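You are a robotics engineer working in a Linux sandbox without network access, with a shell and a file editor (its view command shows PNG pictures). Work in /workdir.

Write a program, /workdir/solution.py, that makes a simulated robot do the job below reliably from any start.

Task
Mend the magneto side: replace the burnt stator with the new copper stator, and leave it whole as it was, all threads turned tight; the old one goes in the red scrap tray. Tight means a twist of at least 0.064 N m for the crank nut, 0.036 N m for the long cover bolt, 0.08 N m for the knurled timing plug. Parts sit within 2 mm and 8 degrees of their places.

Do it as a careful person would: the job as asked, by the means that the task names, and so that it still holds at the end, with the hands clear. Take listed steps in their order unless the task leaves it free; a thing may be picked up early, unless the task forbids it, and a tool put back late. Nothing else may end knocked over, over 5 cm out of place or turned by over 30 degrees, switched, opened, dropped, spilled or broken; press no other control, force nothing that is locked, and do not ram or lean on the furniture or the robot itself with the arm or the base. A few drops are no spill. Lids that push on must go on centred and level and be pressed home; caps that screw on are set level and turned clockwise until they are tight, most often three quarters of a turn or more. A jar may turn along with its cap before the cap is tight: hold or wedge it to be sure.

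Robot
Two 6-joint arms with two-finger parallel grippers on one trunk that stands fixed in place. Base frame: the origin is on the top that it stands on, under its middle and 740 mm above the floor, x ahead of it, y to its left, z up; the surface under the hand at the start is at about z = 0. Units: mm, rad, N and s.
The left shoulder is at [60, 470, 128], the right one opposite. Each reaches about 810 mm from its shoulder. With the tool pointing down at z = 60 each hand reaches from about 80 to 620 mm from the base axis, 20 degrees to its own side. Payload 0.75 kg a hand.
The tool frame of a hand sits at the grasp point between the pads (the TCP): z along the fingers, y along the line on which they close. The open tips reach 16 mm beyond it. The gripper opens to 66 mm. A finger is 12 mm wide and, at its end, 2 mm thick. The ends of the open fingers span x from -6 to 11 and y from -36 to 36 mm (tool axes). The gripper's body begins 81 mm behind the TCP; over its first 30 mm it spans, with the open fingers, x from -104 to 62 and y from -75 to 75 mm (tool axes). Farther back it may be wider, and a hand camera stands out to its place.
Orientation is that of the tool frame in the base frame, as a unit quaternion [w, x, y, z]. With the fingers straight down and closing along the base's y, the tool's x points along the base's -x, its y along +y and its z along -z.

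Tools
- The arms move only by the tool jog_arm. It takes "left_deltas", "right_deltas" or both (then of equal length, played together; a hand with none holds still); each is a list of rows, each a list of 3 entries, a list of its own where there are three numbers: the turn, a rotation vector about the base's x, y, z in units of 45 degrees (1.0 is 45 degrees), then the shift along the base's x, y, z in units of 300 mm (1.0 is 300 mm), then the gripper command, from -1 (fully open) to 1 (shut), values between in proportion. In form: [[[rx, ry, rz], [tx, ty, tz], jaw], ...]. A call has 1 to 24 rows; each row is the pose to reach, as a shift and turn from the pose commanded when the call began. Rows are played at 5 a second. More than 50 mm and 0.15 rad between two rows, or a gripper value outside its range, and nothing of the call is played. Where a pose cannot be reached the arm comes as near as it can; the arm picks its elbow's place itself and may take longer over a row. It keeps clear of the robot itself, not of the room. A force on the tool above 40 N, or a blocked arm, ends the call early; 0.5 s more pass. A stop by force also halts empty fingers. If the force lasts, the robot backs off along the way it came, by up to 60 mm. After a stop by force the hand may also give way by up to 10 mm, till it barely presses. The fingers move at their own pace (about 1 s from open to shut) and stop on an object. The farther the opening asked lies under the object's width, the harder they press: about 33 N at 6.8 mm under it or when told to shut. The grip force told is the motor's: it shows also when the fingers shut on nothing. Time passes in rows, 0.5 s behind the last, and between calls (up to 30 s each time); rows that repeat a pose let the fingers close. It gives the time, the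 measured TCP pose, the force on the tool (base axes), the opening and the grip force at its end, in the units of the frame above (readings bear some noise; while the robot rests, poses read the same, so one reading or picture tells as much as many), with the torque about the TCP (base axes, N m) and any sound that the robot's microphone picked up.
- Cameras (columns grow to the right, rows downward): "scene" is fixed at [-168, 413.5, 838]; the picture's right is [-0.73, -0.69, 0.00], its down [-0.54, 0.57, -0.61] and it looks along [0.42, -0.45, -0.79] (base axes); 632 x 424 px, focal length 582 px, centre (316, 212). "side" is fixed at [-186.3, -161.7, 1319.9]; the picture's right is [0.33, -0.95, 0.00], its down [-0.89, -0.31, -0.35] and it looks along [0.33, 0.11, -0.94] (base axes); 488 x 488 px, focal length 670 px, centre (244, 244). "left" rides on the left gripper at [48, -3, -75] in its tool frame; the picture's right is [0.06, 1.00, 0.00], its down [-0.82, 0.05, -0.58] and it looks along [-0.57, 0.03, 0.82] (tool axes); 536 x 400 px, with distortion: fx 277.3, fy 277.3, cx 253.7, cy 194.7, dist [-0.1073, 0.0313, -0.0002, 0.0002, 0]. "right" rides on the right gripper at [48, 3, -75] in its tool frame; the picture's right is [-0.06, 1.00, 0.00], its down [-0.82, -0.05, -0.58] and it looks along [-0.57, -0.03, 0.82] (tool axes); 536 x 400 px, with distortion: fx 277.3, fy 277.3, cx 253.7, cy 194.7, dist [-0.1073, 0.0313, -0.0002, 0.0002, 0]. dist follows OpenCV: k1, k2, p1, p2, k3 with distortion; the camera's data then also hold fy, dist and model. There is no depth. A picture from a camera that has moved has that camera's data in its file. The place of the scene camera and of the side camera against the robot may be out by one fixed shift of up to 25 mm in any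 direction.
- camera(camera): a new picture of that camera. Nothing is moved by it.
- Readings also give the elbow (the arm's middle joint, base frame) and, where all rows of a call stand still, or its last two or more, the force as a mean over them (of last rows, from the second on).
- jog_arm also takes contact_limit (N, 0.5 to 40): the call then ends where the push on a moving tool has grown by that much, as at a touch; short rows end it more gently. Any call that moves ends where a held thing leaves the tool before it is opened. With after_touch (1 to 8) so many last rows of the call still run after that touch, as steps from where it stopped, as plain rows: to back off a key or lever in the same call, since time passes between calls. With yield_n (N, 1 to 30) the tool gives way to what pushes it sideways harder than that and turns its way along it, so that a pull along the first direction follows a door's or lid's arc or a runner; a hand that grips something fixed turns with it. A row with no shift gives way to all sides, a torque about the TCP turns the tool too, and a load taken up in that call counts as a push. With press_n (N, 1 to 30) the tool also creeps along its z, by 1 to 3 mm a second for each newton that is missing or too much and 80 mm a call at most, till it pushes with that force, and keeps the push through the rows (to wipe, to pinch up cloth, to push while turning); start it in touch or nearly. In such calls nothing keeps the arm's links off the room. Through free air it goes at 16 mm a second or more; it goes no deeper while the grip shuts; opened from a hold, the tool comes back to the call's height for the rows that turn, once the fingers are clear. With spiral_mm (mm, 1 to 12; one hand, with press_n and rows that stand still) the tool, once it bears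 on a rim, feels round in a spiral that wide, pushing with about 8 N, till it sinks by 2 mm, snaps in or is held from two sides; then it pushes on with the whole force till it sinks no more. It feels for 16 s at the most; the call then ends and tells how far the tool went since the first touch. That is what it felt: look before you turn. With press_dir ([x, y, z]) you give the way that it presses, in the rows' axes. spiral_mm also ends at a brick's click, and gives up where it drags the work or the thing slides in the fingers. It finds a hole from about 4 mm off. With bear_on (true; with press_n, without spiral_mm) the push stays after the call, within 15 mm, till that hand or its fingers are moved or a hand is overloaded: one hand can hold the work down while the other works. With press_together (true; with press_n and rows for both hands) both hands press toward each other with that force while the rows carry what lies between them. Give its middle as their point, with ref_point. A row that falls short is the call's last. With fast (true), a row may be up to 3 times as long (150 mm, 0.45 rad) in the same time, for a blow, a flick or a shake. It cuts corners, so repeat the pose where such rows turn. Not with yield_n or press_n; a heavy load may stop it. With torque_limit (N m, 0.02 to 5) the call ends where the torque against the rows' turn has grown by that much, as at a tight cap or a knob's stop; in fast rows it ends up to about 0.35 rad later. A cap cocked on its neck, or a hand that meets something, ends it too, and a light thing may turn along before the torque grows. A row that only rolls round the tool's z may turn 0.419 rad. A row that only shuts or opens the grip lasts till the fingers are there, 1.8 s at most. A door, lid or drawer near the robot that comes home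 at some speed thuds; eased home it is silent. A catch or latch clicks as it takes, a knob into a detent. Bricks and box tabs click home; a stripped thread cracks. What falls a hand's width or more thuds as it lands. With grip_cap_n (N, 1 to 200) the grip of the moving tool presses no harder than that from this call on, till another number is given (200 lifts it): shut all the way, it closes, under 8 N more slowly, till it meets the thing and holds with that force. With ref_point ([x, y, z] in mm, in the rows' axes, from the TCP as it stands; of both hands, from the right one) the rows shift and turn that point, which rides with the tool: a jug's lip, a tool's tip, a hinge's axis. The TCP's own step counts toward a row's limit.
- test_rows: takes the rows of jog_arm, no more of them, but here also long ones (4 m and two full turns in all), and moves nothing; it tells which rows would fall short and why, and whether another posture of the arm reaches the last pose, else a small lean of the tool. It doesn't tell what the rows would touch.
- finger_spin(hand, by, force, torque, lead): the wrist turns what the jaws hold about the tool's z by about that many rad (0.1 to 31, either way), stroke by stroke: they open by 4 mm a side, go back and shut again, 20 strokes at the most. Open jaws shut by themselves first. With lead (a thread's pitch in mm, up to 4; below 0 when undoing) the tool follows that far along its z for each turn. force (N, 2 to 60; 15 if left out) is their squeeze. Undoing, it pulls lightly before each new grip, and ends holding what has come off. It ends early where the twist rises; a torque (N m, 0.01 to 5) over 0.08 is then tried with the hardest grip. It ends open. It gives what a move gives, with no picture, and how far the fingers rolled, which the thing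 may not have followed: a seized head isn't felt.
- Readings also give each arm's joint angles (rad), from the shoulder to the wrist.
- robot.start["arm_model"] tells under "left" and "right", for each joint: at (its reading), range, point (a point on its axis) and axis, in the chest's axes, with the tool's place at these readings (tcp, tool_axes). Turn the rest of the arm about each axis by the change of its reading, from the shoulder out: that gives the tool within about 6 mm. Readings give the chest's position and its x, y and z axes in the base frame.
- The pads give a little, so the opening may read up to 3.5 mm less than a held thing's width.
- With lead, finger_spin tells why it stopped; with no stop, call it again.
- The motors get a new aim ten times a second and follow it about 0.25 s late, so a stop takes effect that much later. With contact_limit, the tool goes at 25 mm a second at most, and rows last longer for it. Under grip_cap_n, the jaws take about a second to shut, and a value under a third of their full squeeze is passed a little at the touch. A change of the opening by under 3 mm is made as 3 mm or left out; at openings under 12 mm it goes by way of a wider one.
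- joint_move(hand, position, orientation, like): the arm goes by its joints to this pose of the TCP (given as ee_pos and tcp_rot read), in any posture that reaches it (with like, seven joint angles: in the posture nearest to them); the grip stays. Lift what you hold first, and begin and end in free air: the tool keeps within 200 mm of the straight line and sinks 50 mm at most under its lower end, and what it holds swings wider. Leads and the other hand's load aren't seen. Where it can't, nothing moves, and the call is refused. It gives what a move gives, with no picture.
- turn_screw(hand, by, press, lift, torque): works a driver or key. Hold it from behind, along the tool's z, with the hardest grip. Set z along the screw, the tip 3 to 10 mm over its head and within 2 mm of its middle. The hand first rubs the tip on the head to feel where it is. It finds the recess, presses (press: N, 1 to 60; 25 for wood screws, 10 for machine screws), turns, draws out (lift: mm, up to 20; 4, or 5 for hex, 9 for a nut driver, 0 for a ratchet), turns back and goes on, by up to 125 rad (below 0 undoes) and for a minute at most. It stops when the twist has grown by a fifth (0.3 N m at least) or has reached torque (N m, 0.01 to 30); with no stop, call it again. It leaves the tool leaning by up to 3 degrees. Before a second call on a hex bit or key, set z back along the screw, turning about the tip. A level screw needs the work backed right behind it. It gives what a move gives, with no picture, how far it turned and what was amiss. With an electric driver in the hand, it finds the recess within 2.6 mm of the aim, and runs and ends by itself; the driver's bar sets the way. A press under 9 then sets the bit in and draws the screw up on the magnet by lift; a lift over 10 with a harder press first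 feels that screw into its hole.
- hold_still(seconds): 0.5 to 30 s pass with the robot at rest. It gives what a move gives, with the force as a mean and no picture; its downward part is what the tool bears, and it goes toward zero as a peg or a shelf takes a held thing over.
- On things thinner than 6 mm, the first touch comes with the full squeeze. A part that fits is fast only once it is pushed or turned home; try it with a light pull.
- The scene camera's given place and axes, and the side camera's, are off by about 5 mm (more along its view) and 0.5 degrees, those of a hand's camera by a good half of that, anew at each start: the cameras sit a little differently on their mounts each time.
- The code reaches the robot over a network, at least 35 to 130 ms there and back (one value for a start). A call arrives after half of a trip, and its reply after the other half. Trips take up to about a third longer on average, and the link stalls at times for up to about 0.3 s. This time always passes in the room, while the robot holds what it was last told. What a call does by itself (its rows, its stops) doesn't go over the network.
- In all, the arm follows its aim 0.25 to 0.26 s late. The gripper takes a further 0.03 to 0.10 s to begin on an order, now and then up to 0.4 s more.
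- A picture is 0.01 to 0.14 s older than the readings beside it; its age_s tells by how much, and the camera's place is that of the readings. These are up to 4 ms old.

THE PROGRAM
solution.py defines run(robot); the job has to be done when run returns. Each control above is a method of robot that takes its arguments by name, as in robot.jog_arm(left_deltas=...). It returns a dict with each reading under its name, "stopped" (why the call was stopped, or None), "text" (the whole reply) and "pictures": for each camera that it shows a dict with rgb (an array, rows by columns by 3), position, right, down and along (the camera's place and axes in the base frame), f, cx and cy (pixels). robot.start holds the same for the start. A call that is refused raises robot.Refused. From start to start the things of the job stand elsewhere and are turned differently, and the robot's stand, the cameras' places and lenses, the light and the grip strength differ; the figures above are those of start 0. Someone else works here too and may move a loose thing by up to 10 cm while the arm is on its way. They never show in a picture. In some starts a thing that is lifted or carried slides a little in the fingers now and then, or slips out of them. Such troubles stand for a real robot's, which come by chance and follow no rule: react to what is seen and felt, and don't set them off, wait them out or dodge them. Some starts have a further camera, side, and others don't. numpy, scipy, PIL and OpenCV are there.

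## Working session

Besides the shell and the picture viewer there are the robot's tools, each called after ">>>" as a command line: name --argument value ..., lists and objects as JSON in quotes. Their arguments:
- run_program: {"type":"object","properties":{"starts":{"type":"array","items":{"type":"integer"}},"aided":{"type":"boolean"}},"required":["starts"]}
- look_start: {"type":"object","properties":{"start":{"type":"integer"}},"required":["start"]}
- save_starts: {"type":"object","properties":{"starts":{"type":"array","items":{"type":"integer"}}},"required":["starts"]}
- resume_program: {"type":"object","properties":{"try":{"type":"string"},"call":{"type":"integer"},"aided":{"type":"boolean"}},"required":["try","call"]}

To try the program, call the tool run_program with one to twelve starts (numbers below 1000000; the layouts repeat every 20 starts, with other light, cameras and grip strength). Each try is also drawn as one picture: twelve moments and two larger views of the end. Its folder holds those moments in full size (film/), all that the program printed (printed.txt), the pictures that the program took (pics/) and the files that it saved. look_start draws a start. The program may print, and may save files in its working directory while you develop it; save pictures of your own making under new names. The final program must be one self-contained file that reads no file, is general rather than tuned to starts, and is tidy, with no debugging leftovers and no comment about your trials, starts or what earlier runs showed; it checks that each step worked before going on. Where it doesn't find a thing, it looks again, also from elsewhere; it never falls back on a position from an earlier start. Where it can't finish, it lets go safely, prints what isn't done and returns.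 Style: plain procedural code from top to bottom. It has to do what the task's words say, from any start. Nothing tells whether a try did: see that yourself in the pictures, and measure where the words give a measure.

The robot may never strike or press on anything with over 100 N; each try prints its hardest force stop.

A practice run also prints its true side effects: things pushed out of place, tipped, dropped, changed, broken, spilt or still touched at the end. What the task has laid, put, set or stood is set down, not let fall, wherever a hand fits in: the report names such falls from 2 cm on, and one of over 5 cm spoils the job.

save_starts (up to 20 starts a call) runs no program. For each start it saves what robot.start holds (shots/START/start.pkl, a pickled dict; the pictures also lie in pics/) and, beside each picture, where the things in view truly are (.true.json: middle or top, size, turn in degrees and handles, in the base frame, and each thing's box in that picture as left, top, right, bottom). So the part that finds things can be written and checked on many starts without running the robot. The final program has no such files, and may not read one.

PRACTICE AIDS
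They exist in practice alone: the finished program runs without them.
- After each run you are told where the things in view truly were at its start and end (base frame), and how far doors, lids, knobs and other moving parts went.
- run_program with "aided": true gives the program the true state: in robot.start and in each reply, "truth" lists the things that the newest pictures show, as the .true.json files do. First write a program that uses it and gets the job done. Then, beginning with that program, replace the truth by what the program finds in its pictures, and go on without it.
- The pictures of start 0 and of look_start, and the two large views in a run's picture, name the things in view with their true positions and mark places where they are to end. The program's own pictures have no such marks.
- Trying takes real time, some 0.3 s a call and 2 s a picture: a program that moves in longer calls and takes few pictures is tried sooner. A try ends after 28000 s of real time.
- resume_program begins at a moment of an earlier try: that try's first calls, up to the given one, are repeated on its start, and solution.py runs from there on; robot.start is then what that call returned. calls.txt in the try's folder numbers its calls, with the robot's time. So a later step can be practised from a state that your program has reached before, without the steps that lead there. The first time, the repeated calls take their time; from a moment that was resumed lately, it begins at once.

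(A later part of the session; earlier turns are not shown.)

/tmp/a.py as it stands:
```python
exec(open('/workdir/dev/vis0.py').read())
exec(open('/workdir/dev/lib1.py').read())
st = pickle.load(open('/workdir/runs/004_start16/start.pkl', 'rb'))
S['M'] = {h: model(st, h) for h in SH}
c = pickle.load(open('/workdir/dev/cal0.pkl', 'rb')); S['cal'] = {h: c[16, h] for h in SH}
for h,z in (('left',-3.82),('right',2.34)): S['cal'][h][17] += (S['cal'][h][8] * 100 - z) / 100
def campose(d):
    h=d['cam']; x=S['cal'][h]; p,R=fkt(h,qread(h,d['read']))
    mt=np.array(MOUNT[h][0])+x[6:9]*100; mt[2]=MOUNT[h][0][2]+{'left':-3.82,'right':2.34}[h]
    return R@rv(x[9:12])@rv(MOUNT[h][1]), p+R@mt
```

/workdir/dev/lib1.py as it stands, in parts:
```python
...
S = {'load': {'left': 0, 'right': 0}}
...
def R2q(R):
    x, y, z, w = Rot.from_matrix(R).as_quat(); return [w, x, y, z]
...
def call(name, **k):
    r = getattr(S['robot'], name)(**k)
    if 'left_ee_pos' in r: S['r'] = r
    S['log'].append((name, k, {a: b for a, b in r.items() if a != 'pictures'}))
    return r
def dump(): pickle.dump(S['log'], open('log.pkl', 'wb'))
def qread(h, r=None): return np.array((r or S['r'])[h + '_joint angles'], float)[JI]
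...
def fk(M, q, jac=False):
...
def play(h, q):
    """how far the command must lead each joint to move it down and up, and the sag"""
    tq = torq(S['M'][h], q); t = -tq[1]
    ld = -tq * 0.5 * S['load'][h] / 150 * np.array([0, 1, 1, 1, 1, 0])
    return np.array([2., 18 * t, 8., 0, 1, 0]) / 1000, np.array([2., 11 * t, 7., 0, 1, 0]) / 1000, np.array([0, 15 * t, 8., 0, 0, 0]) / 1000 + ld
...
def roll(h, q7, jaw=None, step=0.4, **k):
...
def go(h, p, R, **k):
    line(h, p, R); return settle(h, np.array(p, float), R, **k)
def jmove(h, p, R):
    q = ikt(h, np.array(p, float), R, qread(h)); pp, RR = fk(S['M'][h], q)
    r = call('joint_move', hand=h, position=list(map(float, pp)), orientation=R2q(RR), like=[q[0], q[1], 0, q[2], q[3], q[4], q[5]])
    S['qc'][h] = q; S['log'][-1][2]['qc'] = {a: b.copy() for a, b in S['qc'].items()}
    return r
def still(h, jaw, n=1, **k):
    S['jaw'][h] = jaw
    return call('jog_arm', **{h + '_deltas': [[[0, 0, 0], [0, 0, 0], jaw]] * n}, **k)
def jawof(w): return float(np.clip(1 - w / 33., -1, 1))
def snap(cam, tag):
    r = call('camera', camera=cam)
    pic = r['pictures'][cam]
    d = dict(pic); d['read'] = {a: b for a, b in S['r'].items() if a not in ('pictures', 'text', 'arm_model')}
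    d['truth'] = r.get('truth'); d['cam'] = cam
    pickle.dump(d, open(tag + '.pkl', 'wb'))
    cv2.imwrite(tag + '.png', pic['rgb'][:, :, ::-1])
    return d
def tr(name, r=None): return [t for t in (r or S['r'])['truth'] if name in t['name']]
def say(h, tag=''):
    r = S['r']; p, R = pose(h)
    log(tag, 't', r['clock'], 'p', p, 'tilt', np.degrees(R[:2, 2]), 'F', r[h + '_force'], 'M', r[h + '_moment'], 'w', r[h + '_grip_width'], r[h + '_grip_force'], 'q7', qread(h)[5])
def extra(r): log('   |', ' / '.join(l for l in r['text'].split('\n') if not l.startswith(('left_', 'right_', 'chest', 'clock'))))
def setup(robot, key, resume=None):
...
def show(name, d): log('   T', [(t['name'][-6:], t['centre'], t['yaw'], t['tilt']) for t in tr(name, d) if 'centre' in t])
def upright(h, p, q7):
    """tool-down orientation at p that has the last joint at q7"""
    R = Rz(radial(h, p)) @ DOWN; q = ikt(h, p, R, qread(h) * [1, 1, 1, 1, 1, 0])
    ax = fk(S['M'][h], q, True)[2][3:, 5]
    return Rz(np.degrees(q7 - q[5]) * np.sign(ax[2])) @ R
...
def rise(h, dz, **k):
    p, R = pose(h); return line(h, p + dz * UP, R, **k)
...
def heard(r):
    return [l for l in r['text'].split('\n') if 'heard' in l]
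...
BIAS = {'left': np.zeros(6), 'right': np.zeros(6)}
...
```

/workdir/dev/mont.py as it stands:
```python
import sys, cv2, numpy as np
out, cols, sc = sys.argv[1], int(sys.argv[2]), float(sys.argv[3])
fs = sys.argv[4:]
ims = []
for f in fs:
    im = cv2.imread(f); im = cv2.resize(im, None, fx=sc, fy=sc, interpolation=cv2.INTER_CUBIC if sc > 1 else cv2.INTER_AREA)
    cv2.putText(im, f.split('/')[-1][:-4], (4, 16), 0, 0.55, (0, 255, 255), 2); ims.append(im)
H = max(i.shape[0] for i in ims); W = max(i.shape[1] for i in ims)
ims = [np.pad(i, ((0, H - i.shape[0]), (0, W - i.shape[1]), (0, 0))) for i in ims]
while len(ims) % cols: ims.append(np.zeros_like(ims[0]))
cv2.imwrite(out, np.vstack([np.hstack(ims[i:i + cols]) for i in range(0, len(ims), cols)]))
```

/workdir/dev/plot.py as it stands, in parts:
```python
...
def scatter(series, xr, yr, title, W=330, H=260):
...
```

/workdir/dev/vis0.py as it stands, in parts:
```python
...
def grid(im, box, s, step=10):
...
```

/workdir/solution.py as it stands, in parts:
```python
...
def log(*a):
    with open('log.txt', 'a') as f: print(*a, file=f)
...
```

```bash
cd /workdir; cat runs/028_start16/log.txt | cut -c1-220;  python dev/mont.py /tmp/m.png 3 1 runs/028_start16/{b0,nut*,b1,b3,b4,b6}.png
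```

```text
[('small flywheel', [245.0, 60.0, 75.0]), ('thick washer', [244.0, 60.0, 96.0]), ('small sprocket', [270.0, -72.0, 69.0]), ('hollow dowel', [309.0, 110.0, 60.0]), ('domed magneto cover', [410.0, 317.0, 34.0]), ('neutral 
   T [('nk nut', [342.0, 188.0, 6.0], -17.0, 0)]
at t 1143.9 p [340.24 188.91  16.13] tilt [-0.32  0.29] F [2.0, -1.5, 1.5] M [-0.02, 0.11, 0.02] w 32.1 0.0 q7 0.51
shut t 1145.2 p [339.97 189.18  15.89] tilt [-0.36  0.33] F [1.4, -2.1, 0.0] M [0.0, 0.13, 0.01] w 18.2 32.5 q7 0.51
   T [('nk nut', [342.0, 188.0, 6.0], -15.0, 0)]
   T [('nk nut', [340.0, 189.0, 28.0], -15.0, 0)]
 t 1146.4 p [338.39 190.29  38.65] tilt [-0.64  0.47] F [-0.1, 1.5, -5.4] M [-0.28, -0.14, 0.0] w 18.2 33.2 q7 0.51
off [  1.61  -1.29 -10.65] [-2.05 -0.81 10.62]
789
   T [('nk nut', [340.0, 192.0, 132.0], 111.0, 1)]
 t 1150.2 p [341.21 189.18 142.41] tilt [-0.4  -0.04] F [2.9, -3.2, -2.6] M [0.18, 0.34, 0.03] w 18.1 32.9 q7 2.691
off [ -1.21   2.82 -10.41] [-3.04  0.19 10.42]
    0 [ 1.89 -1.27  6.11] 0.45 [ -2.   7. -32.  -3.  31.   2.] [ -3.  12. -28.  -3.  31.   2.] [-5. 13.  4.]
    1 [ 2.11 -3.71  6.7 ] 0.25 [ -2.   7. -34.   1.  22.  -2.] [ -2.   7. -23.  -3.  36.   1.] [-4. 15.  3.]
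    2 [ 1.86 -4.11  6.99] 0.34 [ -2.   7. -35.   3.  22.  -2.] [ -2.   8. -24.  -1.  38.   1.] [-4. 17.  2.]
    3 [ 1.86 -4.11  6.99] 0.34 [ -2.   7. -35.   3.  22.  -2.] [ -2.   9. -24.  -0.  40.  -0.] [-3. 19.  2.]
    4 [ 2.89 -6.43  7.56] 1.16 [ -2.   5. -34.   3.   8.  -2.] [ -3.   7. -24.   1.  28.  -1.] [-2. 21.  1.]
    5 [ 2.67 -5.94  7.87] 1.16 [ -2.   3. -32.   3.   8.  -2.] [ -3.   7. -23.   2.  30.  -1.] [-1. 23.  1.]
    6 [ 2.22 -6.15  7.87] 1.16 [  0.   3. -32.   1.   8.  -2.] [ -2.   9. -25.   0.  32.  -2.] [-1. 25. -0.]
    7 [ 2.22 -6.15  7.87] 1.16 [  0.   3. -32.   1.   8.  -2.] [  0.   9. -26.   1.  34.  -3.] [-0. 27. -1.]
    8 [ 2.22 -6.15  7.87] 1.16 [  0.   3. -32.   1.   8.  -2.] [  0.  10. -27.   1.  36.  -3.] [ 0. 29. -1.]
    9 [ 2.22 -6.15  7.87] 1.16 [  0.   3. -32.   1.   8.  -2.] [  0.  11. -27.   1.  38.  -4.] [ 0. 31. -2.]
    10 [ 1.85 -5.33  6.87] 1.4 [  0.  -2. -21.   1.  -2.  -4.] [  0.   7. -17.   2.  30.  -6.] [ 1. 31. -3.]
    11 [ 2.75 -4.93  5.98] 1.28 [  0.   0. -21.  -4.  -2.   3.] [  0.  -4. -22.  -3.  29.  -0.] [-0. 30. -2.]
    12 [ 2.3 -4.4  5.7] 1.1 [  0.   0. -20.  -3.   0.   2.] [  0.   0. -22.  -3.  31.  -1.] [-1. 30. -2.]
   T [('nk nut', [243.0, 67.0, 117.0], 90.0, 1)]
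 t 1171.3 p [242.7  64.4 128.3] tilt [-0.58  0.93] F [3.8, -9.3, 2.2] M [0.24, 0.05, 0.02] w 18.1 33.1 q7 2.698
806
push 130 [] t 1172.7 p [245.87  58.24 128.01] tilt [ 0.34 -0.85] F [2.1, -2.6, 3.8] M [0.26, 0.09, 0.03] w 18.1 32.7 q7 2.7
      [([246.0, 61.0, 117.0], 90.0, 1)]
push 126 [] t 1174.0 p [245.    57.97 124.79] tilt [ 0.41 -1.01] F [2.2, -4.0, 4.1] M [0.33, 0.08, -0.01] w 18.1 32.8 q7 2.7
      [([245.0, 61.0, 113.0], 90.0, 1)]
push 123 [] t 1175.2 p [244.51  57.98 121.26] tilt [ 0.41 -1.01] F [1.1, -2.0, 5.9] M [0.22, 0.13, 0.02] w 18.2 32.7 q7 2.7
      [([245.0, 60.0, 110.0], 91.0, 0)]
push 121 [] t 1176.5 p [244.59  57.8  121.27] tilt [ 0.43 -1.06] F [1.6, -3.4, 9.1] M [0.24, 0.06, -0.04] w 18.2 32.4 q7 2.7
      [([245.0, 60.0, 110.0], 91.0, 0)]
811
rolled t 1180.1 p [247.2   58.49 119.47] tilt [ 0.7  -0.81] F [2.4, -2.4, 5.0] M [0.25, 0.19, -0.01] w 18.1 33.3 q7 -2.684
   | left joints allow a turn about the tool's z of: [0.349, -5.76] / stops so far: 3, the hardest at 41 N
   T [('nk nut', [245.0, 60.0, 109.0], 143.0, 0)]
   T [('nk nut', [245.0, 60.0, 109.0], 143.0, 0)]
815
[[ 9.    0.68 -0.    0.22]
 [12.    1.98  2.37  0.44]
 [12.    4.97  5.7   1.1 ]]
```

View /tmp/m.png

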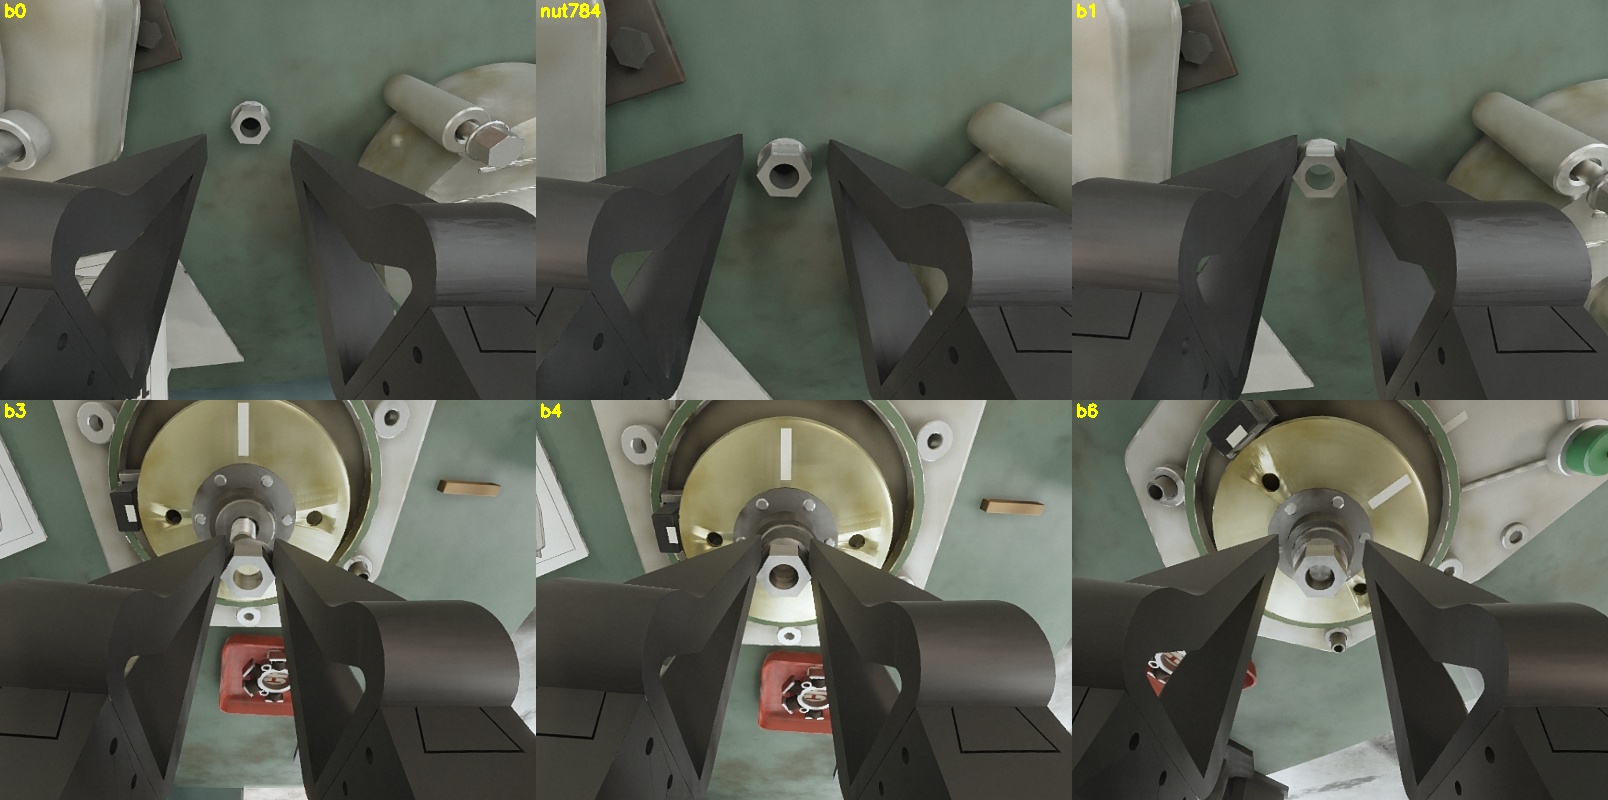

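```bash
cd /workdir; python - <<'EOF'
import pickle, numpy as np
np.set_printoptions(precision=4, suppress=True, linewidth=160)
L=pickle.load(open('runs/027_start16/log.pkl','rb'))
for i in range(748,756):
    n,k,r=L[i]
    if 'left_joint angles' in r: print(i,n,r['stopped'],np.array(r['left_joint angles'])[[0,1,3,4,5,6]],r.get('qc',{}).get('left'), r['left_ee_pos'])
print(L[749][2]['text']); print(L[749][2].keys())
for run in ('023_start16','018_start16','020_start16','025_start16'):
    L=pickle.load(open('runs/%s/log.pkl'%run,'rb'))
    for i,(n,k,r) in enumerate(L):
        if r.get('stopped'): print(run,i,r['stopped'])
EOF
sed -n 1,400p runs/028_start16/calls.txt | tail -5; ls runs/0{07,08,09,10}_start16; grep -l finger_spin runs/*/solution.py
```

```text
748 jog_arm None [ 1.162  0.346  1.452 -0.023  1.33   0.194] [ 1.163   0.341   1.4426 -0.0199  1.3304  0.1908] [244.0, 56.5, 122.6]
749 jog_arm stopped in row 3 (left hand): the held thing left the tool; the commanded pose is now the measured one [ 1.161  0.346  1.461 -0.024  1.325  0.192] [ 1.161   0.3325  1.453  -0.024   1.325   0.192 ] [244.2, 57.8, 119.8]
750 jog_arm None [ 1.161  0.342  1.468 -0.023  1.318  0.192] [ 1.163   0.3476  1.4649 -0.0199  1.3065  0.1908] [244.2, 57.9, 119.8]
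751 jog_arm None [ 1.161  0.335  1.478 -0.023  1.304  0.192] [ 1.163   0.3502  1.4712 -0.0199  1.2976  0.1907] [244.1, 58.0, 119.8]
753 jog_arm None [ 1.161  0.335  1.478 -0.023  1.304  0.192] None [244.1, 58.0, 119.8]
754 jog_arm None [ 1.161  0.307  1.353 -0.019  1.456  0.19 ] [ 1.1613  0.2854  1.3394 -0.0226  1.4591  0.1918] [243.5, 57.7, 169.6]
clock: 1099.5
left_ee_pos: [244.2, 57.8, 119.8]
left_tcp_rot: [0.011, 0.468, 0.884, 0.006]
left_force: [-1.0, 0.8, -0.9]
left_moment: [-0.15, -0.13, 0.02]
left_grip_width: 9.4
left_grip_force: 33.0
left_joint angles: [1.161, 0.346, 0.0, 1.461, -0.024, 1.325, 0.192]
left_elbow: [123.0, 324.8, 390.1]
right_ee_pos: [211.9, -258.2, 244.0]
right_tcp_rot: [-0.012, -0.52, 0.852, -0.052]
right_force: [0.1, -0.2, 0.0]
right_moment: [0.0, 0.02, 0.0]
right_grip_width: 66.0
right_grip_force: 0.1
right_joint angles: [1.012, -0.281, 0.0, 1.819, -0.082, 1.672, -0.091]
right_elbow: [46.1, -491.8, 433.1]
left joints allow a turn about the tool's z of: [3.142, -2.793]
chest position: [-0.0, -0.0, 128.0]
chest axes: [[1.0, 0.0, 0.0], [0.0, 1.0, 0.0], [0.0, 0.0, 1.0]]
stops so far: 3, the hardest at 41 N
stopped in row 3 (left hand): the held thing left the tool; the commanded pose is now the measured one
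dict_keys(['stopped', 'text', 'clock', 'left_ee_pos', 'left_tcp_rot', 'left_force', 'left_moment', 'left_grip_width', 'left_grip_force', 'left_joint angles', 'left_elbow', 'right_ee_pos', 'right_tcp_rot', 'right_force', 'right_moment', 'right_grip_width', 'right_grip_force', 'right_joint angles', 'right_elbow', "left joints allow a turn about the tool's z of", 'chest position', 'chest axes', 'stops so far', 'stopped in row 3 (left hand)', 'truth', 'qc'])
025_start16 633 stopped in row 4 (right hand): the force on the tool passed its limit at 40 N (the readings are from after the stop); the commanded pose is now the measured one
025_start16 634 stopped in row 5 (right hand): the force on the tool passed its limit at 41 N (the readings are from after the stop); the commanded pose is now the measured one
025_start16 635 stopped in row 4 (right hand): the force on the tool passed its limit at 41 N (the readings are from after the stop); the commanded pose is now the measured one
025_start16 665 stopped in row 3 (left hand): the held thing left the tool; the commanded pose is now the measured one
025_start16 673 stopped in row 3 (left hand): the force on the tool passed its limit at 44 N (the readings are from after the stop); the commanded pose is now the measured one
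025_start16 674 stopped in row 3 (left hand): the force on the tool passed its limit at 45 N (the readings are from after the stop); the commanded pose is now the measured one
025_start16 675 stopped in row 3 (left hand): the force on the tool passed its limit at 46 N (the readings are from after the stop); the commanded pose is now the measured one
396 639.8 s camera
397 641.3 s jog_arm
398 641.4 s camera
399 644.9 s jog_arm
400 646.1 s jog_arm
runs/007_start16:
calls.txt
film
film.png
pics
printed.txt
solution.py
sys.pkl

runs/008_start16:
calls.txt
film
film.png
log.pkl
log.txt
pics
printed.txt
solution.py

runs/009_start16:
calls.txt
film
film.png
pics
printed.txt
solution.py
sys.pkl

runs/010_start16:
calls.txt
film
film.png
log.pkl
log.txt
pics
printed.txt
solution.py
runs/005_start16/solution.py
runs/011_start16/solution.py
```

```bash
cd /workdir; cat > /tmp/b.py <<'EOF'
exec(open('/tmp/a.py').read())
import matplotlib; matplotlib.use('Agg'); import matplotlib.pyplot as plt
L=pickle.load(open('runs/028_start16/log.pkl','rb'))
h='left'; D=[]
for i,(n,k,r) in enumerate(L):
    if 'qc' in r and (h+'_deltas' in k or k.get('hand')==h):
        q=qread(h,r); qc=r['qc'][h]; p,R=fk(S['M'][h],q)
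        D.append(np.r_[i,(q-qc)*1000,p-r[h+'_ee_pos'],q[5],n=='joint_move',bool(r['stopped'])])
D=np.array(D)
fig,ax=plt.subplots(8,1,figsize=(16,13),sharex=True)
for j in range(6):
    ax[j].plot(D[:,0],D[:,1+j],'.-',lw=.3); ax[j].set_ylim(-45,45) if j in(1,2,4) else ax[j].set_ylim(-15,15); ax[j].grid()
    for i in D[D[:,11]>0,0]: ax[j].axvline(i,c='g')
    for i in D[D[:,12]>0,0]: ax[j].axvline(i,c='r')
ax[6].plot(D[:,0],D[:,7:10]); ax[7].plot(D[:,0],D[:,10]); plt.tight_layout(); plt.savefig('/tmp/m.png',dpi=90)
EOF
python /tmp/b.py || cat dev/plot.py
```

```text
import cv2, numpy as np
def scatter(series, xr, yr, title, W=330, H=260):
    im=np.full((H,W,3),255,np.uint8); f=lambda x,y:(int((x-xr[0])/(xr[1]-xr[0])*W),int(H-(y-yr[0])/(yr[1]-yr[0])*H))
    def step(r): 
        s=10**np.floor(np.log10((r[1]-r[0])/3)); return s*(2 if (r[1]-r[0])/s>12 else 1)
    sx,sy=step(xr),step(yr)
    for x in np.arange(np.ceil(xr[0]/sx)*sx,xr[1],sx): cv2.line(im,f(x,yr[0]),f(x,yr[1]),(220,220,220) if abs(x)>1e-9 else (120,120,120)); cv2.putText(im,'%g'%x,(f(x,0)[0],H-3),0,.33,(0,0,0))
    for y in np.arange(np.ceil(yr[0]/sy)*sy,yr[1],sy): cv2.line(im,f(xr[0],y),f(xr[1],y),(220,220,220) if abs(y)>1e-9 else (120,120,120)); cv2.putText(im,'%g'%y,(1,f(0,y)[1]),0,.33,(0,0,0))
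    for (x,y),c in zip(series,[(255,0,0),(0,0,255),(0,160,0),(200,0,200),(0,180,180),(0,0,0)]*9):
        for a,b in zip(x,y): cv2.circle(im,f(a,b),1,c,-1)
    cv2.putText(im,title,(30,14),0,.5,(0,0,0)); cv2.rectangle(im,(0,0),(W-1,H-1),(0,0,0)); return imTraceback (most recent call last):
  File "/tmp/b.py", line 2, in <module>
    import matplotlib; matplotlib.use('Agg'); import matplotlib.pyplot as plt
    ^^^^^^^^^^^^^^^^^
ModuleNotFoundError: No module named 'matplotlib'
```

```bash
cd /workdir; cat > /tmp/b.py <<'EOF'
exec(open('/tmp/a.py').read()); exec(open('/workdir/dev/plot.py').read())
L=pickle.load(open('runs/028_start16/log.pkl','rb'))
h='left'; D=[]
for i,(n,k,r) in enumerate(L):
    if 'qc' in r and (h+'_deltas' in k or k.get('hand')==h):
        q=qread(h,r); qc=r['qc'][h]; p,R=fk(S['M'][h],q)
        D.append(np.r_[i,(q-qc)*1000,p-r[h+'_ee_pos'],q[5],n=='joint_move',bool(r['stopped'])])
D=np.array(D); ims=[]
for j in range(6):
    a=45 if j in (1,2,4) else 15
    ims.append(scatter([(D[:,0],D[:,1+j])],(0,820),(-a,a),'q%d'%j,1500,150))
ims.append(scatter([(D[:,0],D[:,7+j]) for j in range(3)],(0,820),(-5,5),'fk-ee',1500,150))
ims.append(scatter([(D[:,0],D[:,10])],(0,820),(-3,3),'q7',1500,100))
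cv2.imwrite('/tmp/m.png',np.vstack(ims)); print(D[D[:,11]>0,0],D[D[:,12]>0,0])
EOF
python /tmp/b.py
```

```text
[1.] [749.]
```

View /tmp/m.png

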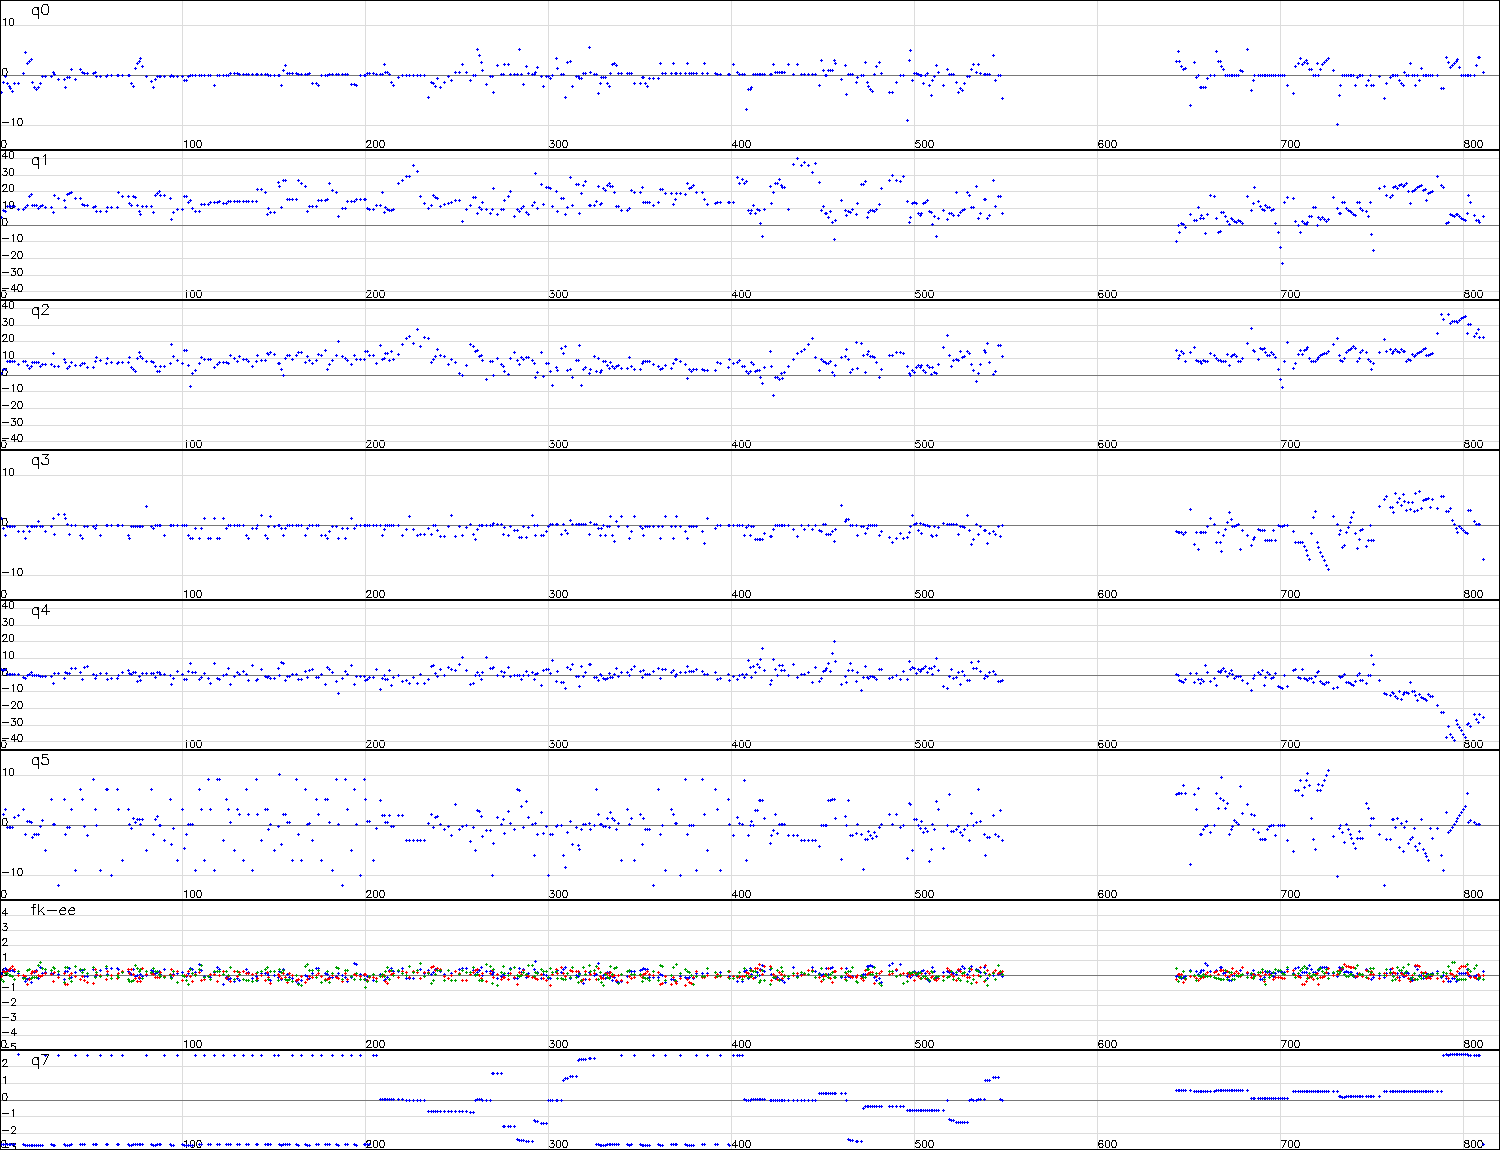

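```bash
cd /workdir; sed -n '/def run/,$p' runs/011_start16/solution.py; cut -c1-330 runs/011_start16/log.txt | head -50; cat runs/011_start16/printed.txt | head -30 | cut -c1-300
```

```text
def run(robot):
    setup(robot, 16); E = np.array([245, 60, 0.]); h = 'left'
    jmove('right', [250, -380, 280], DOWN)
    b = E + BOLT[0]; R = Rz(radial(h, b)) @ DOWN
    line(h, b + 170 * UP, R, jaw=jawof(22))
    go(h, b + 148 * UP, R); say(h)
    go(h, b + 134.5 * UP, R); say(h); snap(h, 'a2')
    r = relax(h, 1., 3, grip_cap_n=15); say(h); extra(r); d = snap(h, 'a3'); show('bolt', d)
    for i in range(5):
        r = call('finger_spin', hand=h, by=-6., force=20, lead=-1.); say(h); extra(r); d = snap(h, 'b%d' % i); show('bolt', d)
    dump()
 t 7.2 p [241.8  139.66 147.52] tilt [0.17 0.15] F [0.8, -0.3, -1.8] M [0.06, 0.11, -0.01] w 21.7 0.0 q7 0.019
 t 11.2 p [241.83 139.97 134.37] tilt [ 0.13 -0.13] F [2.3, -3.0, 3.1] M [-0.05, 0.1, 0.02] w 21.7 0.1 q7 0.023
 t 12.6 p [242.49 140.33 134.37] tilt [ 0.13 -0.13] F [-4.1, 10.1, -0.1] M [-0.32, -0.14, -0.06] w 10.4 14.9 q7 0.023
   | left joints allow a turn about the tool's z of: [2.967, -2.967]
   T [('r bolt', [316.0, 22.0, 88.0], -90.0, 0), ('r bolt', [242.0, 140.0, 88.0], -90.0, 0), ('r bolt', [177.0, 18.0, 88.0], -90.0, 0)]
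 t 92.8 p [243.27 139.46 131.05] tilt [-0.26 -0.76] F [-0.1, -2.0, 1.4] M [0.18, 0.06, -0.02] w 66.0 0.0 q7 3.049
   | fingers rolled: -4.608 / strokes: 4
   T [('r bolt', [316.0, 22.0, 88.0], -90.0, 0), ('r bolt', [242.0, 140.0, 88.0], 135.0, 0), ('r bolt', [177.0, 18.0, 88.0], -90.0, 0)]
 t 166.5 p [242.34 140.75 131.26] tilt [-0.9  -0.81] F [0.3, -1.9, 0.3] M [0.22, 0.01, -0.05] w 65.7 0.1 q7 2.683
   | fingers rolled: -4.154 / strokes: 3
   T [('r bolt', [316.0, 22.0, 88.0], -90.0, 0), ('r bolt', [242.0, 140.0, 89.0], 13.0, 0), ('r bolt', [177.0, 18.0, 88.0], -90.0, 0)]
 t 227.0 p [243.4  141.45 129.91] tilt [-1.61 -0.36] F [-0.9, 0.8, 2.4] M [0.07, 0.01, -0.08] w 14.6 17.6 q7 3.033
   | fingers rolled: -0.506 / strokes: 1 / stopped: the grip shut on nothing
   T [('r bolt', [316.0, 22.0, 88.0], -90.0, 0), ('r bolt', [242.0, 140.0, 89.0], 49.0, 0), ('r bolt', [177.0, 18.0, 88.0], -90.0, 0)]
 t 229.3 p [243.4  141.45 130.66] tilt [-1.56 -0.46] F [-0.8, 1.9, 2.4] M [0.14, 0.0, -0.06] w 14.6 17.2 q7 3.033
   | fingers rolled: 0.0 / strokes: 0 / stopped: the jaws are shut, and hold nothing
   T [('r bolt', [316.0, 22.0, 88.0], -90.0, 0), ('r bolt', [242.0, 140.0, 89.0], 49.0, 0), ('r bolt', [177.0, 18.0, 88.0], -90.0, 0)]
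 t 231.6 p [243.4  141.45 130.66] tilt [-1.56 -0.46] F [-0.8, 1.4, 2.8] M [0.12, -0.01, -0.1] w 14.6 17.3 q7 3.033
   | fingers rolled: 0.0 / strokes: 0 / stopped: the jaws are shut, and hold nothing
   T [('r bolt', [316.0, 22.0, 88.0], -90.0, 0), ('r bolt', [242.0, 140.0, 89.0], 49.0, 0), ('r bolt', [177.0, 18.0, 88.0], -90.0, 0)]
```

```bash
cd /workdir; cat >> dev/lib1.py <<'EOF'
def resync(h):
    q = qread(h); qc = q - play(h, q)[2]; p, R = fk(S['M'][h], qc); t = S['r']['clock']
    r = call('joint_move', hand=h, position=list(map(float, p)), orientation=R2q(R), like=[qc[0], qc[1], 0, qc[2], qc[3], qc[4], qc[5]])
    S['qc'][h] = qc; S['log'][-1][2]['qc'] = {a: b.copy() for a, b in S['qc'].items()}; BIAS[h][:] = 0
    log('resync', round(r['clock'] - t, 1), 's moved', np.round((qread(h) - q) * 1000), r['stopped'])
    return r
EOF
cat > /tmp/p.py <<'EOF'
def run(robot):
    setup(robot, 16, ('028_start16', 815)); E = np.array([245, 60, 0.]); h = 'left'
    say(h); rise(h, 25); say(h); r = resync(h); extra(r); say(h); resync(h); say(h)
    d = snap(h, 'a0'); show('nut', d)
    z = tr('nut', d)[0]['centre'][2] + 13
    R = upright(h, E + z * UP, 2.7); roll(h, 2.7, jaw=jawof(32))
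    for i in range(8):
        go(h, E + z * UP, R, tol=1.); log('its', S['its'])
        still(h, 1., 1, grip_cap_n=20); say(h, 'shut'); n0 = len(S['log'])
        stop = False
        for q7 in (0.9, -0.9, -2.7):
            r = roll(h, q7, torque_limit=0.1); say(h, 'rolled %s' % heard(r)); show('nut', r)
            if r['stopped']: stop = True; extra(r); break
        if stop:
            log('at', n0)
            r = call('hold_still', seconds=1); say(h, 'held'); break
        z -= 1.04; still(h, jawof(32)); roll(h, 2.7)
    d = snap(h, 'b6'); show('nut', d)
    log(len(S['log'])); log(np.array(S['stat']))
    dump()
EOF
cat dev/lib1.py /tmp/p.py > solution.py
```

```text
(no output)
```

>>> resume_program --try "028_start16" --call 815 --aided true

```text
start 16: the program ran to its end; ended at 1274 s after 53 calls; force stops 0; side effects: mag nut is still touched; picture: runs/029_start16/film.png
truly, at the start (base frame, mm): small sprocket middle [270.0, -72.0, 69.0], turned -90.0 degrees; domed magneto cover middle [244.0, 69.0, 94.0], turned -90.0 degrees; neutral switch middle [200.0, -65.0, 64.0], turned -90.0 degrees; copper stator middle [61.0, -233.0, 8.0], turned 158.0 degrees; sprocket collar middle [270.0, -72.0, 81.0], turned -90.0 degrees; long cover bolt middle [316.0, 22.0, 88.0], turned -90.0 degrees; long cover bolt middle [242.0, 140.0, 88.0], turned -90.0 degrees; long cover bolt middle [177.0, 18.0, 88.0], turned -90.0 degrees; knurled timing plug middle [245.0, 60.0, 130.0], turned -90.0 degrees; mag scrap top [210.0, 274.0, 4.0], turned -95.0 degrees; red scrap tray middle [210.0, 274.0, 11.0], turned -95.0 degrees; leaflet middle [513.0, -98.0, 133.0], turned -88.0 degrees
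truly, at the end (base frame, mm): small flywheel middle [245.0, 60.0, 75.0], turned -90.0 degrees; thick washer middle [244.0, 60.0, 96.0], turned -78.0 degrees; small sprocket middle [270.0, -72.0, 69.0], turned -90.0 degrees; hollow dowel middle [309.0, 110.0, 60.0], turned -87.0 degrees; hollow dowel middle [175.0, 100.0, 60.0], turned -86.0 degrees; domed magneto cover middle [410.0, 317.0, 34.0], turned -90.0 degrees; neutral switch middle [200.0, -65.0, 64.0], turned -90.0 degrees; copper stator middle [245.0, 60.0, 66.0], turned -91.0 degrees; pick-up coil middle [303.0, 60.0, 64.0], turned -90.0 degrees; sprocket collar middle [270.0, -72.0, 81.0], turned -90.0 degrees; crank nut middle [245.0, 60.0, 103.0], turned 89.0 degrees; long cover bolt middle [481.0, 271.0, 37.0], turned 92.0 degrees; long cover bolt middle [408.0, 388.0, 37.0], turned -27.0 degrees; long cover bolt middle [343.0, 266.0, 37.0], turned 67.0 degrees; knurled timing plug middle [411.0, 309.0, 70.0], turned -90.0 degrees; burnt stator middle [209.0, 273.0, 12.0], turned -90.0 degrees
```

```bash
cd /workdir; cat runs/029_start16/log.txt | cut -c1-260
```

```text
 t 1181.8 p [247.2   58.49 119.47] tilt [ 0.7  -0.81] F [-0.6, 1.5, 0.0] M [-0.01, -0.02, -0.01] w 32.1 0.2 q7 -2.686
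 t 1183.2 p [246.05  59.84 140.09] tilt [ 0.97 -1.13] F [4.0, -6.9, -0.3] M [0.3, 0.18, -0.03] w 32.1 0.1 q7 -2.69
resync 0.9 s moved [ 0.  0.  0. -2. -1.  0.] None
   | stops so far: 3, the hardest at 41 N
 t 1184.1 p [246.49  59.81 140.1 ] tilt [ 1.1  -1.14] F [2.4, -7.0, 2.8] M [0.23, 0.22, 0.03] w 32.1 0.1 q7 -2.69
resync 0.9 s moved [0. 0. 0. 0. 1. 0.] None
 t 1185.0 p [246.41  60.   140.09] tilt [ 1.07 -1.09] F [-2.3, 4.6, -3.5] M [-0.31, -0.12, -0.05] w 32.1 0.1 q7 -2.69
   T [('nk nut', [245.0, 60.0, 109.0], 143.0, 0)]
its 0
shut t 1191.3 p [245.03  59.84 121.27] tilt [0.13 0.18] F [-0.2, 1.7, 3.8] M [0.11, 0.07, 0.01] w 18.6 19.4 q7 2.702
rolled [] t 1193.1 p [245.09  60.25 121.27] tilt [-0.08  0.13] F [-3.3, 7.3, -1.4] M [-0.16, -0.1, 0.06] w 18.6 19.5 q7 0.909
   T [('nk nut', [245.0, 60.0, 109.0], 40.0, 0)]
rolled [] t 1194.8 p [245.11  60.02 120.98] tilt [-0.13  0.05] F [-0.6, 1.6, 3.4] M [0.23, 0.13, 0.06] w 18.6 18.8 q7 -0.89
   T [('nk nut', [245.0, 60.0, 109.0], -63.0, 0)]
rolled [] t 1196.7 p [245.01  60.08 120.98] tilt [-0.14  0.13] F [-2.8, 5.8, -0.8] M [-0.12, -0.1, 0.06] w 18.6 19.1 q7 -2.693
   T [('nk nut', [245.0, 60.0, 108.0], -166.0, 0)]
its 0
shut t 1203.9 p [245.2   60.72 119.83] tilt [0.05 0.08] F [2.3, -4.0, 0.1] M [0.15, -0.02, 0.0] w 18.1 18.2 q7 2.698
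rolled [] t 1206.5 p [245.04  60.37 119.83] tilt [ 0.01 -0.07] F [2.6, -6.1, 0.3] M [0.27, 0.12, 0.04] w 16.2 18.7 q7 0.908
   T [('nk nut', [245.0, 60.0, 108.0], 74.0, 0)]
rolled [] t 1208.1 p [245.    60.26 119.83] tilt [-0.06 -0.1 ] F [2.8, -6.5, -1.1] M [0.29, 0.14, 0.06] w 16.2 18.4 q7 -0.892
   T [('nk nut', [245.0, 60.0, 107.0], -29.0, 0)]
rolled [] t 1209.8 p [245.06  59.95 119.83] tilt [-0.02 -0.13] F [0.0, -1.3, -3.6] M [0.12, 0.03, 0.03] w 16.2 18.5 q7 -2.69
   T [('nk nut', [245.0, 60.0, 107.0], -131.0, 0)]
its 0
shut t 1216.9 p [244.59  58.91 120.71] tilt [ 0.08 -0.28] F [-3.2, 5.4, -0.3] M [-0.1, 0.0, 0.02] w 16.2 18.2 q7 2.697
rolled [] t 1219.0 p [243.97  60.56 119.81] tilt [-0.13  0.24] F [-5.8, 9.7, 0.6] M [-0.31, -0.22, 0.05] w 16.2 18.4 q7 0.908
   T [('nk nut', [245.0, 60.0, 107.0], 134.0, 0)]
rolled [] t 1221.0 p [246.09  60.97 119.81] tilt [-0.05  0.15] F [-4.8, 8.6, -0.5] M [0.29, -0.08, 0.0] w 16.2 18.5 q7 -0.895
   T [('nk nut', [245.0, 60.0, 106.0], 31.0, 0)]
rolled [] t 1223.1 p [245.73  59.4  118.91] tilt [ 0.06 -0.04] F [-2.3, 5.6, -0.3] M [0.29, -0.07, 0.01] w 16.2 18.6 q7 -2.693
   T [('nk nut', [245.0, 60.0, 106.0], -72.0, 0)]
its 1
shut t 1232.3 p [245.6   59.82 118.93] tilt [ 0.12 -0.07] F [1.6, -2.5, -1.0] M [0.29, -0.03, 0.01] w 16.2 18.4 q7 2.7
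rolled [] t 1234.4 p [244.5   60.32 117.45] tilt [0.02 0.18] F [0.6, -2.2, -1.2] M [-0.33, -0.11, 0.01] w 16.2 18.9 q7 0.911
   T [('nk nut', [245.0, 60.0, 106.0], -165.0, 0)]
rolled [] t 1236.0 p [245.45  60.21 117.45] tilt [-0.    0.05] F [2.2, -5.6, 0.6] M [0.36, 0.01, -0.01] w 16.2 19.2 q7 -0.894
   T [('nk nut', [245.0, 60.0, 105.0], 92.0, 0)]
rolled [] t 1238.1 p [245.51  59.91 117.45] tilt [0.03 0.02] F [0.2, -0.3, -0.6] M [0.34, 0.01, -0.05] w 16.2 18.7 q7 -2.693
   T [('nk nut', [245.0, 60.0, 105.0], -11.0, 0)]
its 0
shut t 1245.3 p [244.58  58.93 118.93] tilt [ 0.06 -0.22] F [-1.8, 2.9, 0.1] M [-0.26, -0.06, 0.01] w 16.2 19.3 q7 2.7
rolled [] t 1247.0 p [243.99  60.51 118.35] tilt [-0.08  0.13] F [1.9, -5.0, 2.2] M [-0.2, -0.2, 0.0] w 16.2 20.1 q7 0.906
   T [('nk nut', [245.0, 60.0, 105.0], -107.0, 0)]
rolled [] t 1249.1 p [246.06  61.05 117.76] tilt [-0.    0.05] F [4.5, -10.9, 1.7] M [0.35, 0.02, 0.03] w 16.2 19.5 q7 -0.895
   T [('nk nut', [245.0, 60.0, 104.0], 150.0, 0)]
rolled [] t 1250.7 p [245.96  60.18 117.18] tilt [ 0.   -0.19] F [2.4, -3.1, -0.3] M [0.22, 0.12, 0.07] w 16.2 19.3 q7 -2.69
   T [('nk nut', [245.0, 60.0, 104.0], 48.0, 0)]
its 0
shut t 1258.2 p [245.05  60.1  117.76] tilt [-0.01 -0.07] F [-0.6, 0.5, 2.3] M [0.03, 0.29, -0.03] w 16.2 19.0 q7 2.7
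rolled [] t 1259.8 p [244.91  60.66 116.86] tilt [-0.08  0.13] F [-0.5, 0.7, 5.3] M [-0.17, 0.02, 0.05] w 16.2 18.7 q7 0.909
   T [('nk nut', [245.0, 60.0, 104.0], -45.0, 0)]
rolled [] t 1261.5 p [245.86  60.55 116.86] tilt [-0.11  0.  ] F [-0.6, 1.2, 2.5] M [0.31, 0.16, 0.08] w 16.2 18.8 q7 -0.89
   T [('nk nut', [245.0, 60.0, 103.0], -148.0, 0)]
rolled [] t 1263.3 p [245.53  59.85 116.86] tilt [ 0.06 -0.04] F [-1.9, 4.4, 2.4] M [0.08, -0.04, 0.07] w 16.2 18.8 q7 -2.688
   T [('nk nut', [245.0, 60.0, 103.0], 109.0, 0)]
its 0
shut t 1271.0 p [245.    60.22 114.83] tilt [-0.01 -0.07] F [-1.2, 3.5, 0.1] M [0.0, 0.06, -0.05] w 17.0 17.7 q7 2.697
STOP stopped in row 3 (left hand): the torque grew by the amount asked; the commanded pose is now the measured one
rolled [] t 1272.3 p [244.89  59.59 114.96] tilt [-0.06 -0.17] F [-1.6, 0.0, 0.3] M [0.13, 0.16, 0.05] w 16.6 18.9 q7 2.138
   T [('nk nut', [245.0, 60.0, 103.0], 89.0, 0)]
   | left joints allow a turn about the tool's z of: [5.061, -0.873] / stops so far: 3, the hardest at 41 N / stopped in row 3 (left hand): the torque grew by the amount asked; the commanded pose is now the measured one
at 865
held t 1273.9 p [244.89  59.59 114.96] tilt [-0.06 -0.17] F [2.3, -5.7, 1.7] M [0.25, 0.05, 0.06] w 16.5 18.3 q7 2.138
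   T [('nk nut', [245.0, 60.0, 103.0], 89.0, 0)]
868
[[ 0.    0.23 -0.17  0.24]
 [ 0.    0.58  1.13  0.09]
 [ 0.    0.3  -0.21  0.21]
 [ 1.    0.49  0.53  0.08]
 [ 0.    0.62 -1.09  0.14]
 [ 0.    0.73 -0.97  0.29]
 [ 0.    0.23  1.39  0.06]]
```

```bash
cd /workdir; cat > /tmp/p.py <<'EOF'
def run(robot):
    setup(robot, 16, ('029_start16', 868)); E = np.array([245, 60, 0.]); h = 'left'
    d = snap(h, 'a0'); show('nut', d); resync(h)
    log('mz single', [still(h, 1., 1, grip_cap_n=200)[h + '_moment'][2] for i in range(6)])
    log('mz rows', [still(h, 1., 8)[h + '_moment'][2] for i in range(6)])
    log('mz hold', [call('hold_still', seconds=2)[h + '_moment'][2] for i in range(6)])
    for i in range(40):
        r = roll(h, S['qc'][h][5] - (0.02 if i < 20 else 0.05))
        m = [r[h + '_moment'][2]] + [call('hold_still', seconds=.5)[h + '_moment'][2] for k in range(2)]
        log(i, 'qc %.3f q %.3f lag %.3f' % (S['qc'][h][5], qread(h)[5], qread(h)[5] - S['qc'][h][5]), m, r[h + '_grip_width'], r[h + '_grip_force'], tr('nut')[0]['yaw'], tr('nut')[0]['centre'], [t['yaw'] for t in tr('flyw')], heard(r))
    log(len(S['log']))
    dump()
EOF
cat dev/lib1.py /tmp/p.py > solution.py
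```

```text
(no output)
```

>>> resume_program --try "029_start16" --call 868 --aided true

```text
start 16: the program ran to its end; ended at 1437 s after 140 calls; force stops 0; side effects: mag nut is still touched; picture: runs/030_start16/film.png
truly, at the start (base frame, mm): small sprocket middle [270.0, -72.0, 69.0], turned -90.0 degrees; domed magneto cover middle [244.0, 69.0, 94.0], turned -90.0 degrees; neutral switch middle [200.0, -65.0, 64.0], turned -90.0 degrees; copper stator middle [61.0, -233.0, 8.0], turned 158.0 degrees; sprocket collar middle [270.0, -72.0, 81.0], turned -90.0 degrees; long cover bolt middle [316.0, 22.0, 88.0], turned -90.0 degrees; long cover bolt middle [242.0, 140.0, 88.0], turned -90.0 degrees; long cover bolt middle [177.0, 18.0, 88.0], turned -90.0 degrees; knurled timing plug middle [245.0, 60.0, 130.0], turned -90.0 degrees; mag scrap top [210.0, 274.0, 4.0], turned -95.0 degrees; red scrap tray middle [210.0, 274.0, 11.0], turned -95.0 degrees; leaflet middle [513.0, -98.0, 133.0], turned -88.0 degrees
truly, at the end (base frame, mm): small flywheel middle [245.0, 60.0, 75.0], turned -90.0 degrees; thick washer middle [244.0, 60.0, 96.0], turned -78.0 degrees; small sprocket middle [270.0, -72.0, 69.0], turned -90.0 degrees; hollow dowel middle [309.0, 110.0, 60.0], turned -87.0 degrees; hollow dowel middle [175.0, 100.0, 60.0], turned -86.0 degrees; domed magneto cover middle [410.0, 317.0, 34.0], turned -90.0 degrees; neutral switch middle [200.0, -65.0, 64.0], turned -90.0 degrees; copper stator middle [245.0, 60.0, 66.0], turned -91.0 degrees; pick-up coil middle [303.0, 60.0, 64.0], turned -90.0 degrees; sprocket collar middle [270.0, -72.0, 81.0], turned -90.0 degrees; crank nut middle [245.0, 60.0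, 103.0], turned 108.0 degrees; long cover bolt middle [481.0, 271.0, 37.0], turned 92.0 degrees; long cover bolt middle [408.0, 388.0, 37.0], turned -27.0 degrees; long cover bolt middle [343.0, 266.0, 37.0], turned 67.0 degrees; knurled timing plug middle [411.0, 309.0, 70.0], turned -90.0 degrees; burnt stator middle [209.0, 273.0, 12.0], turned -90.0 degrees
```

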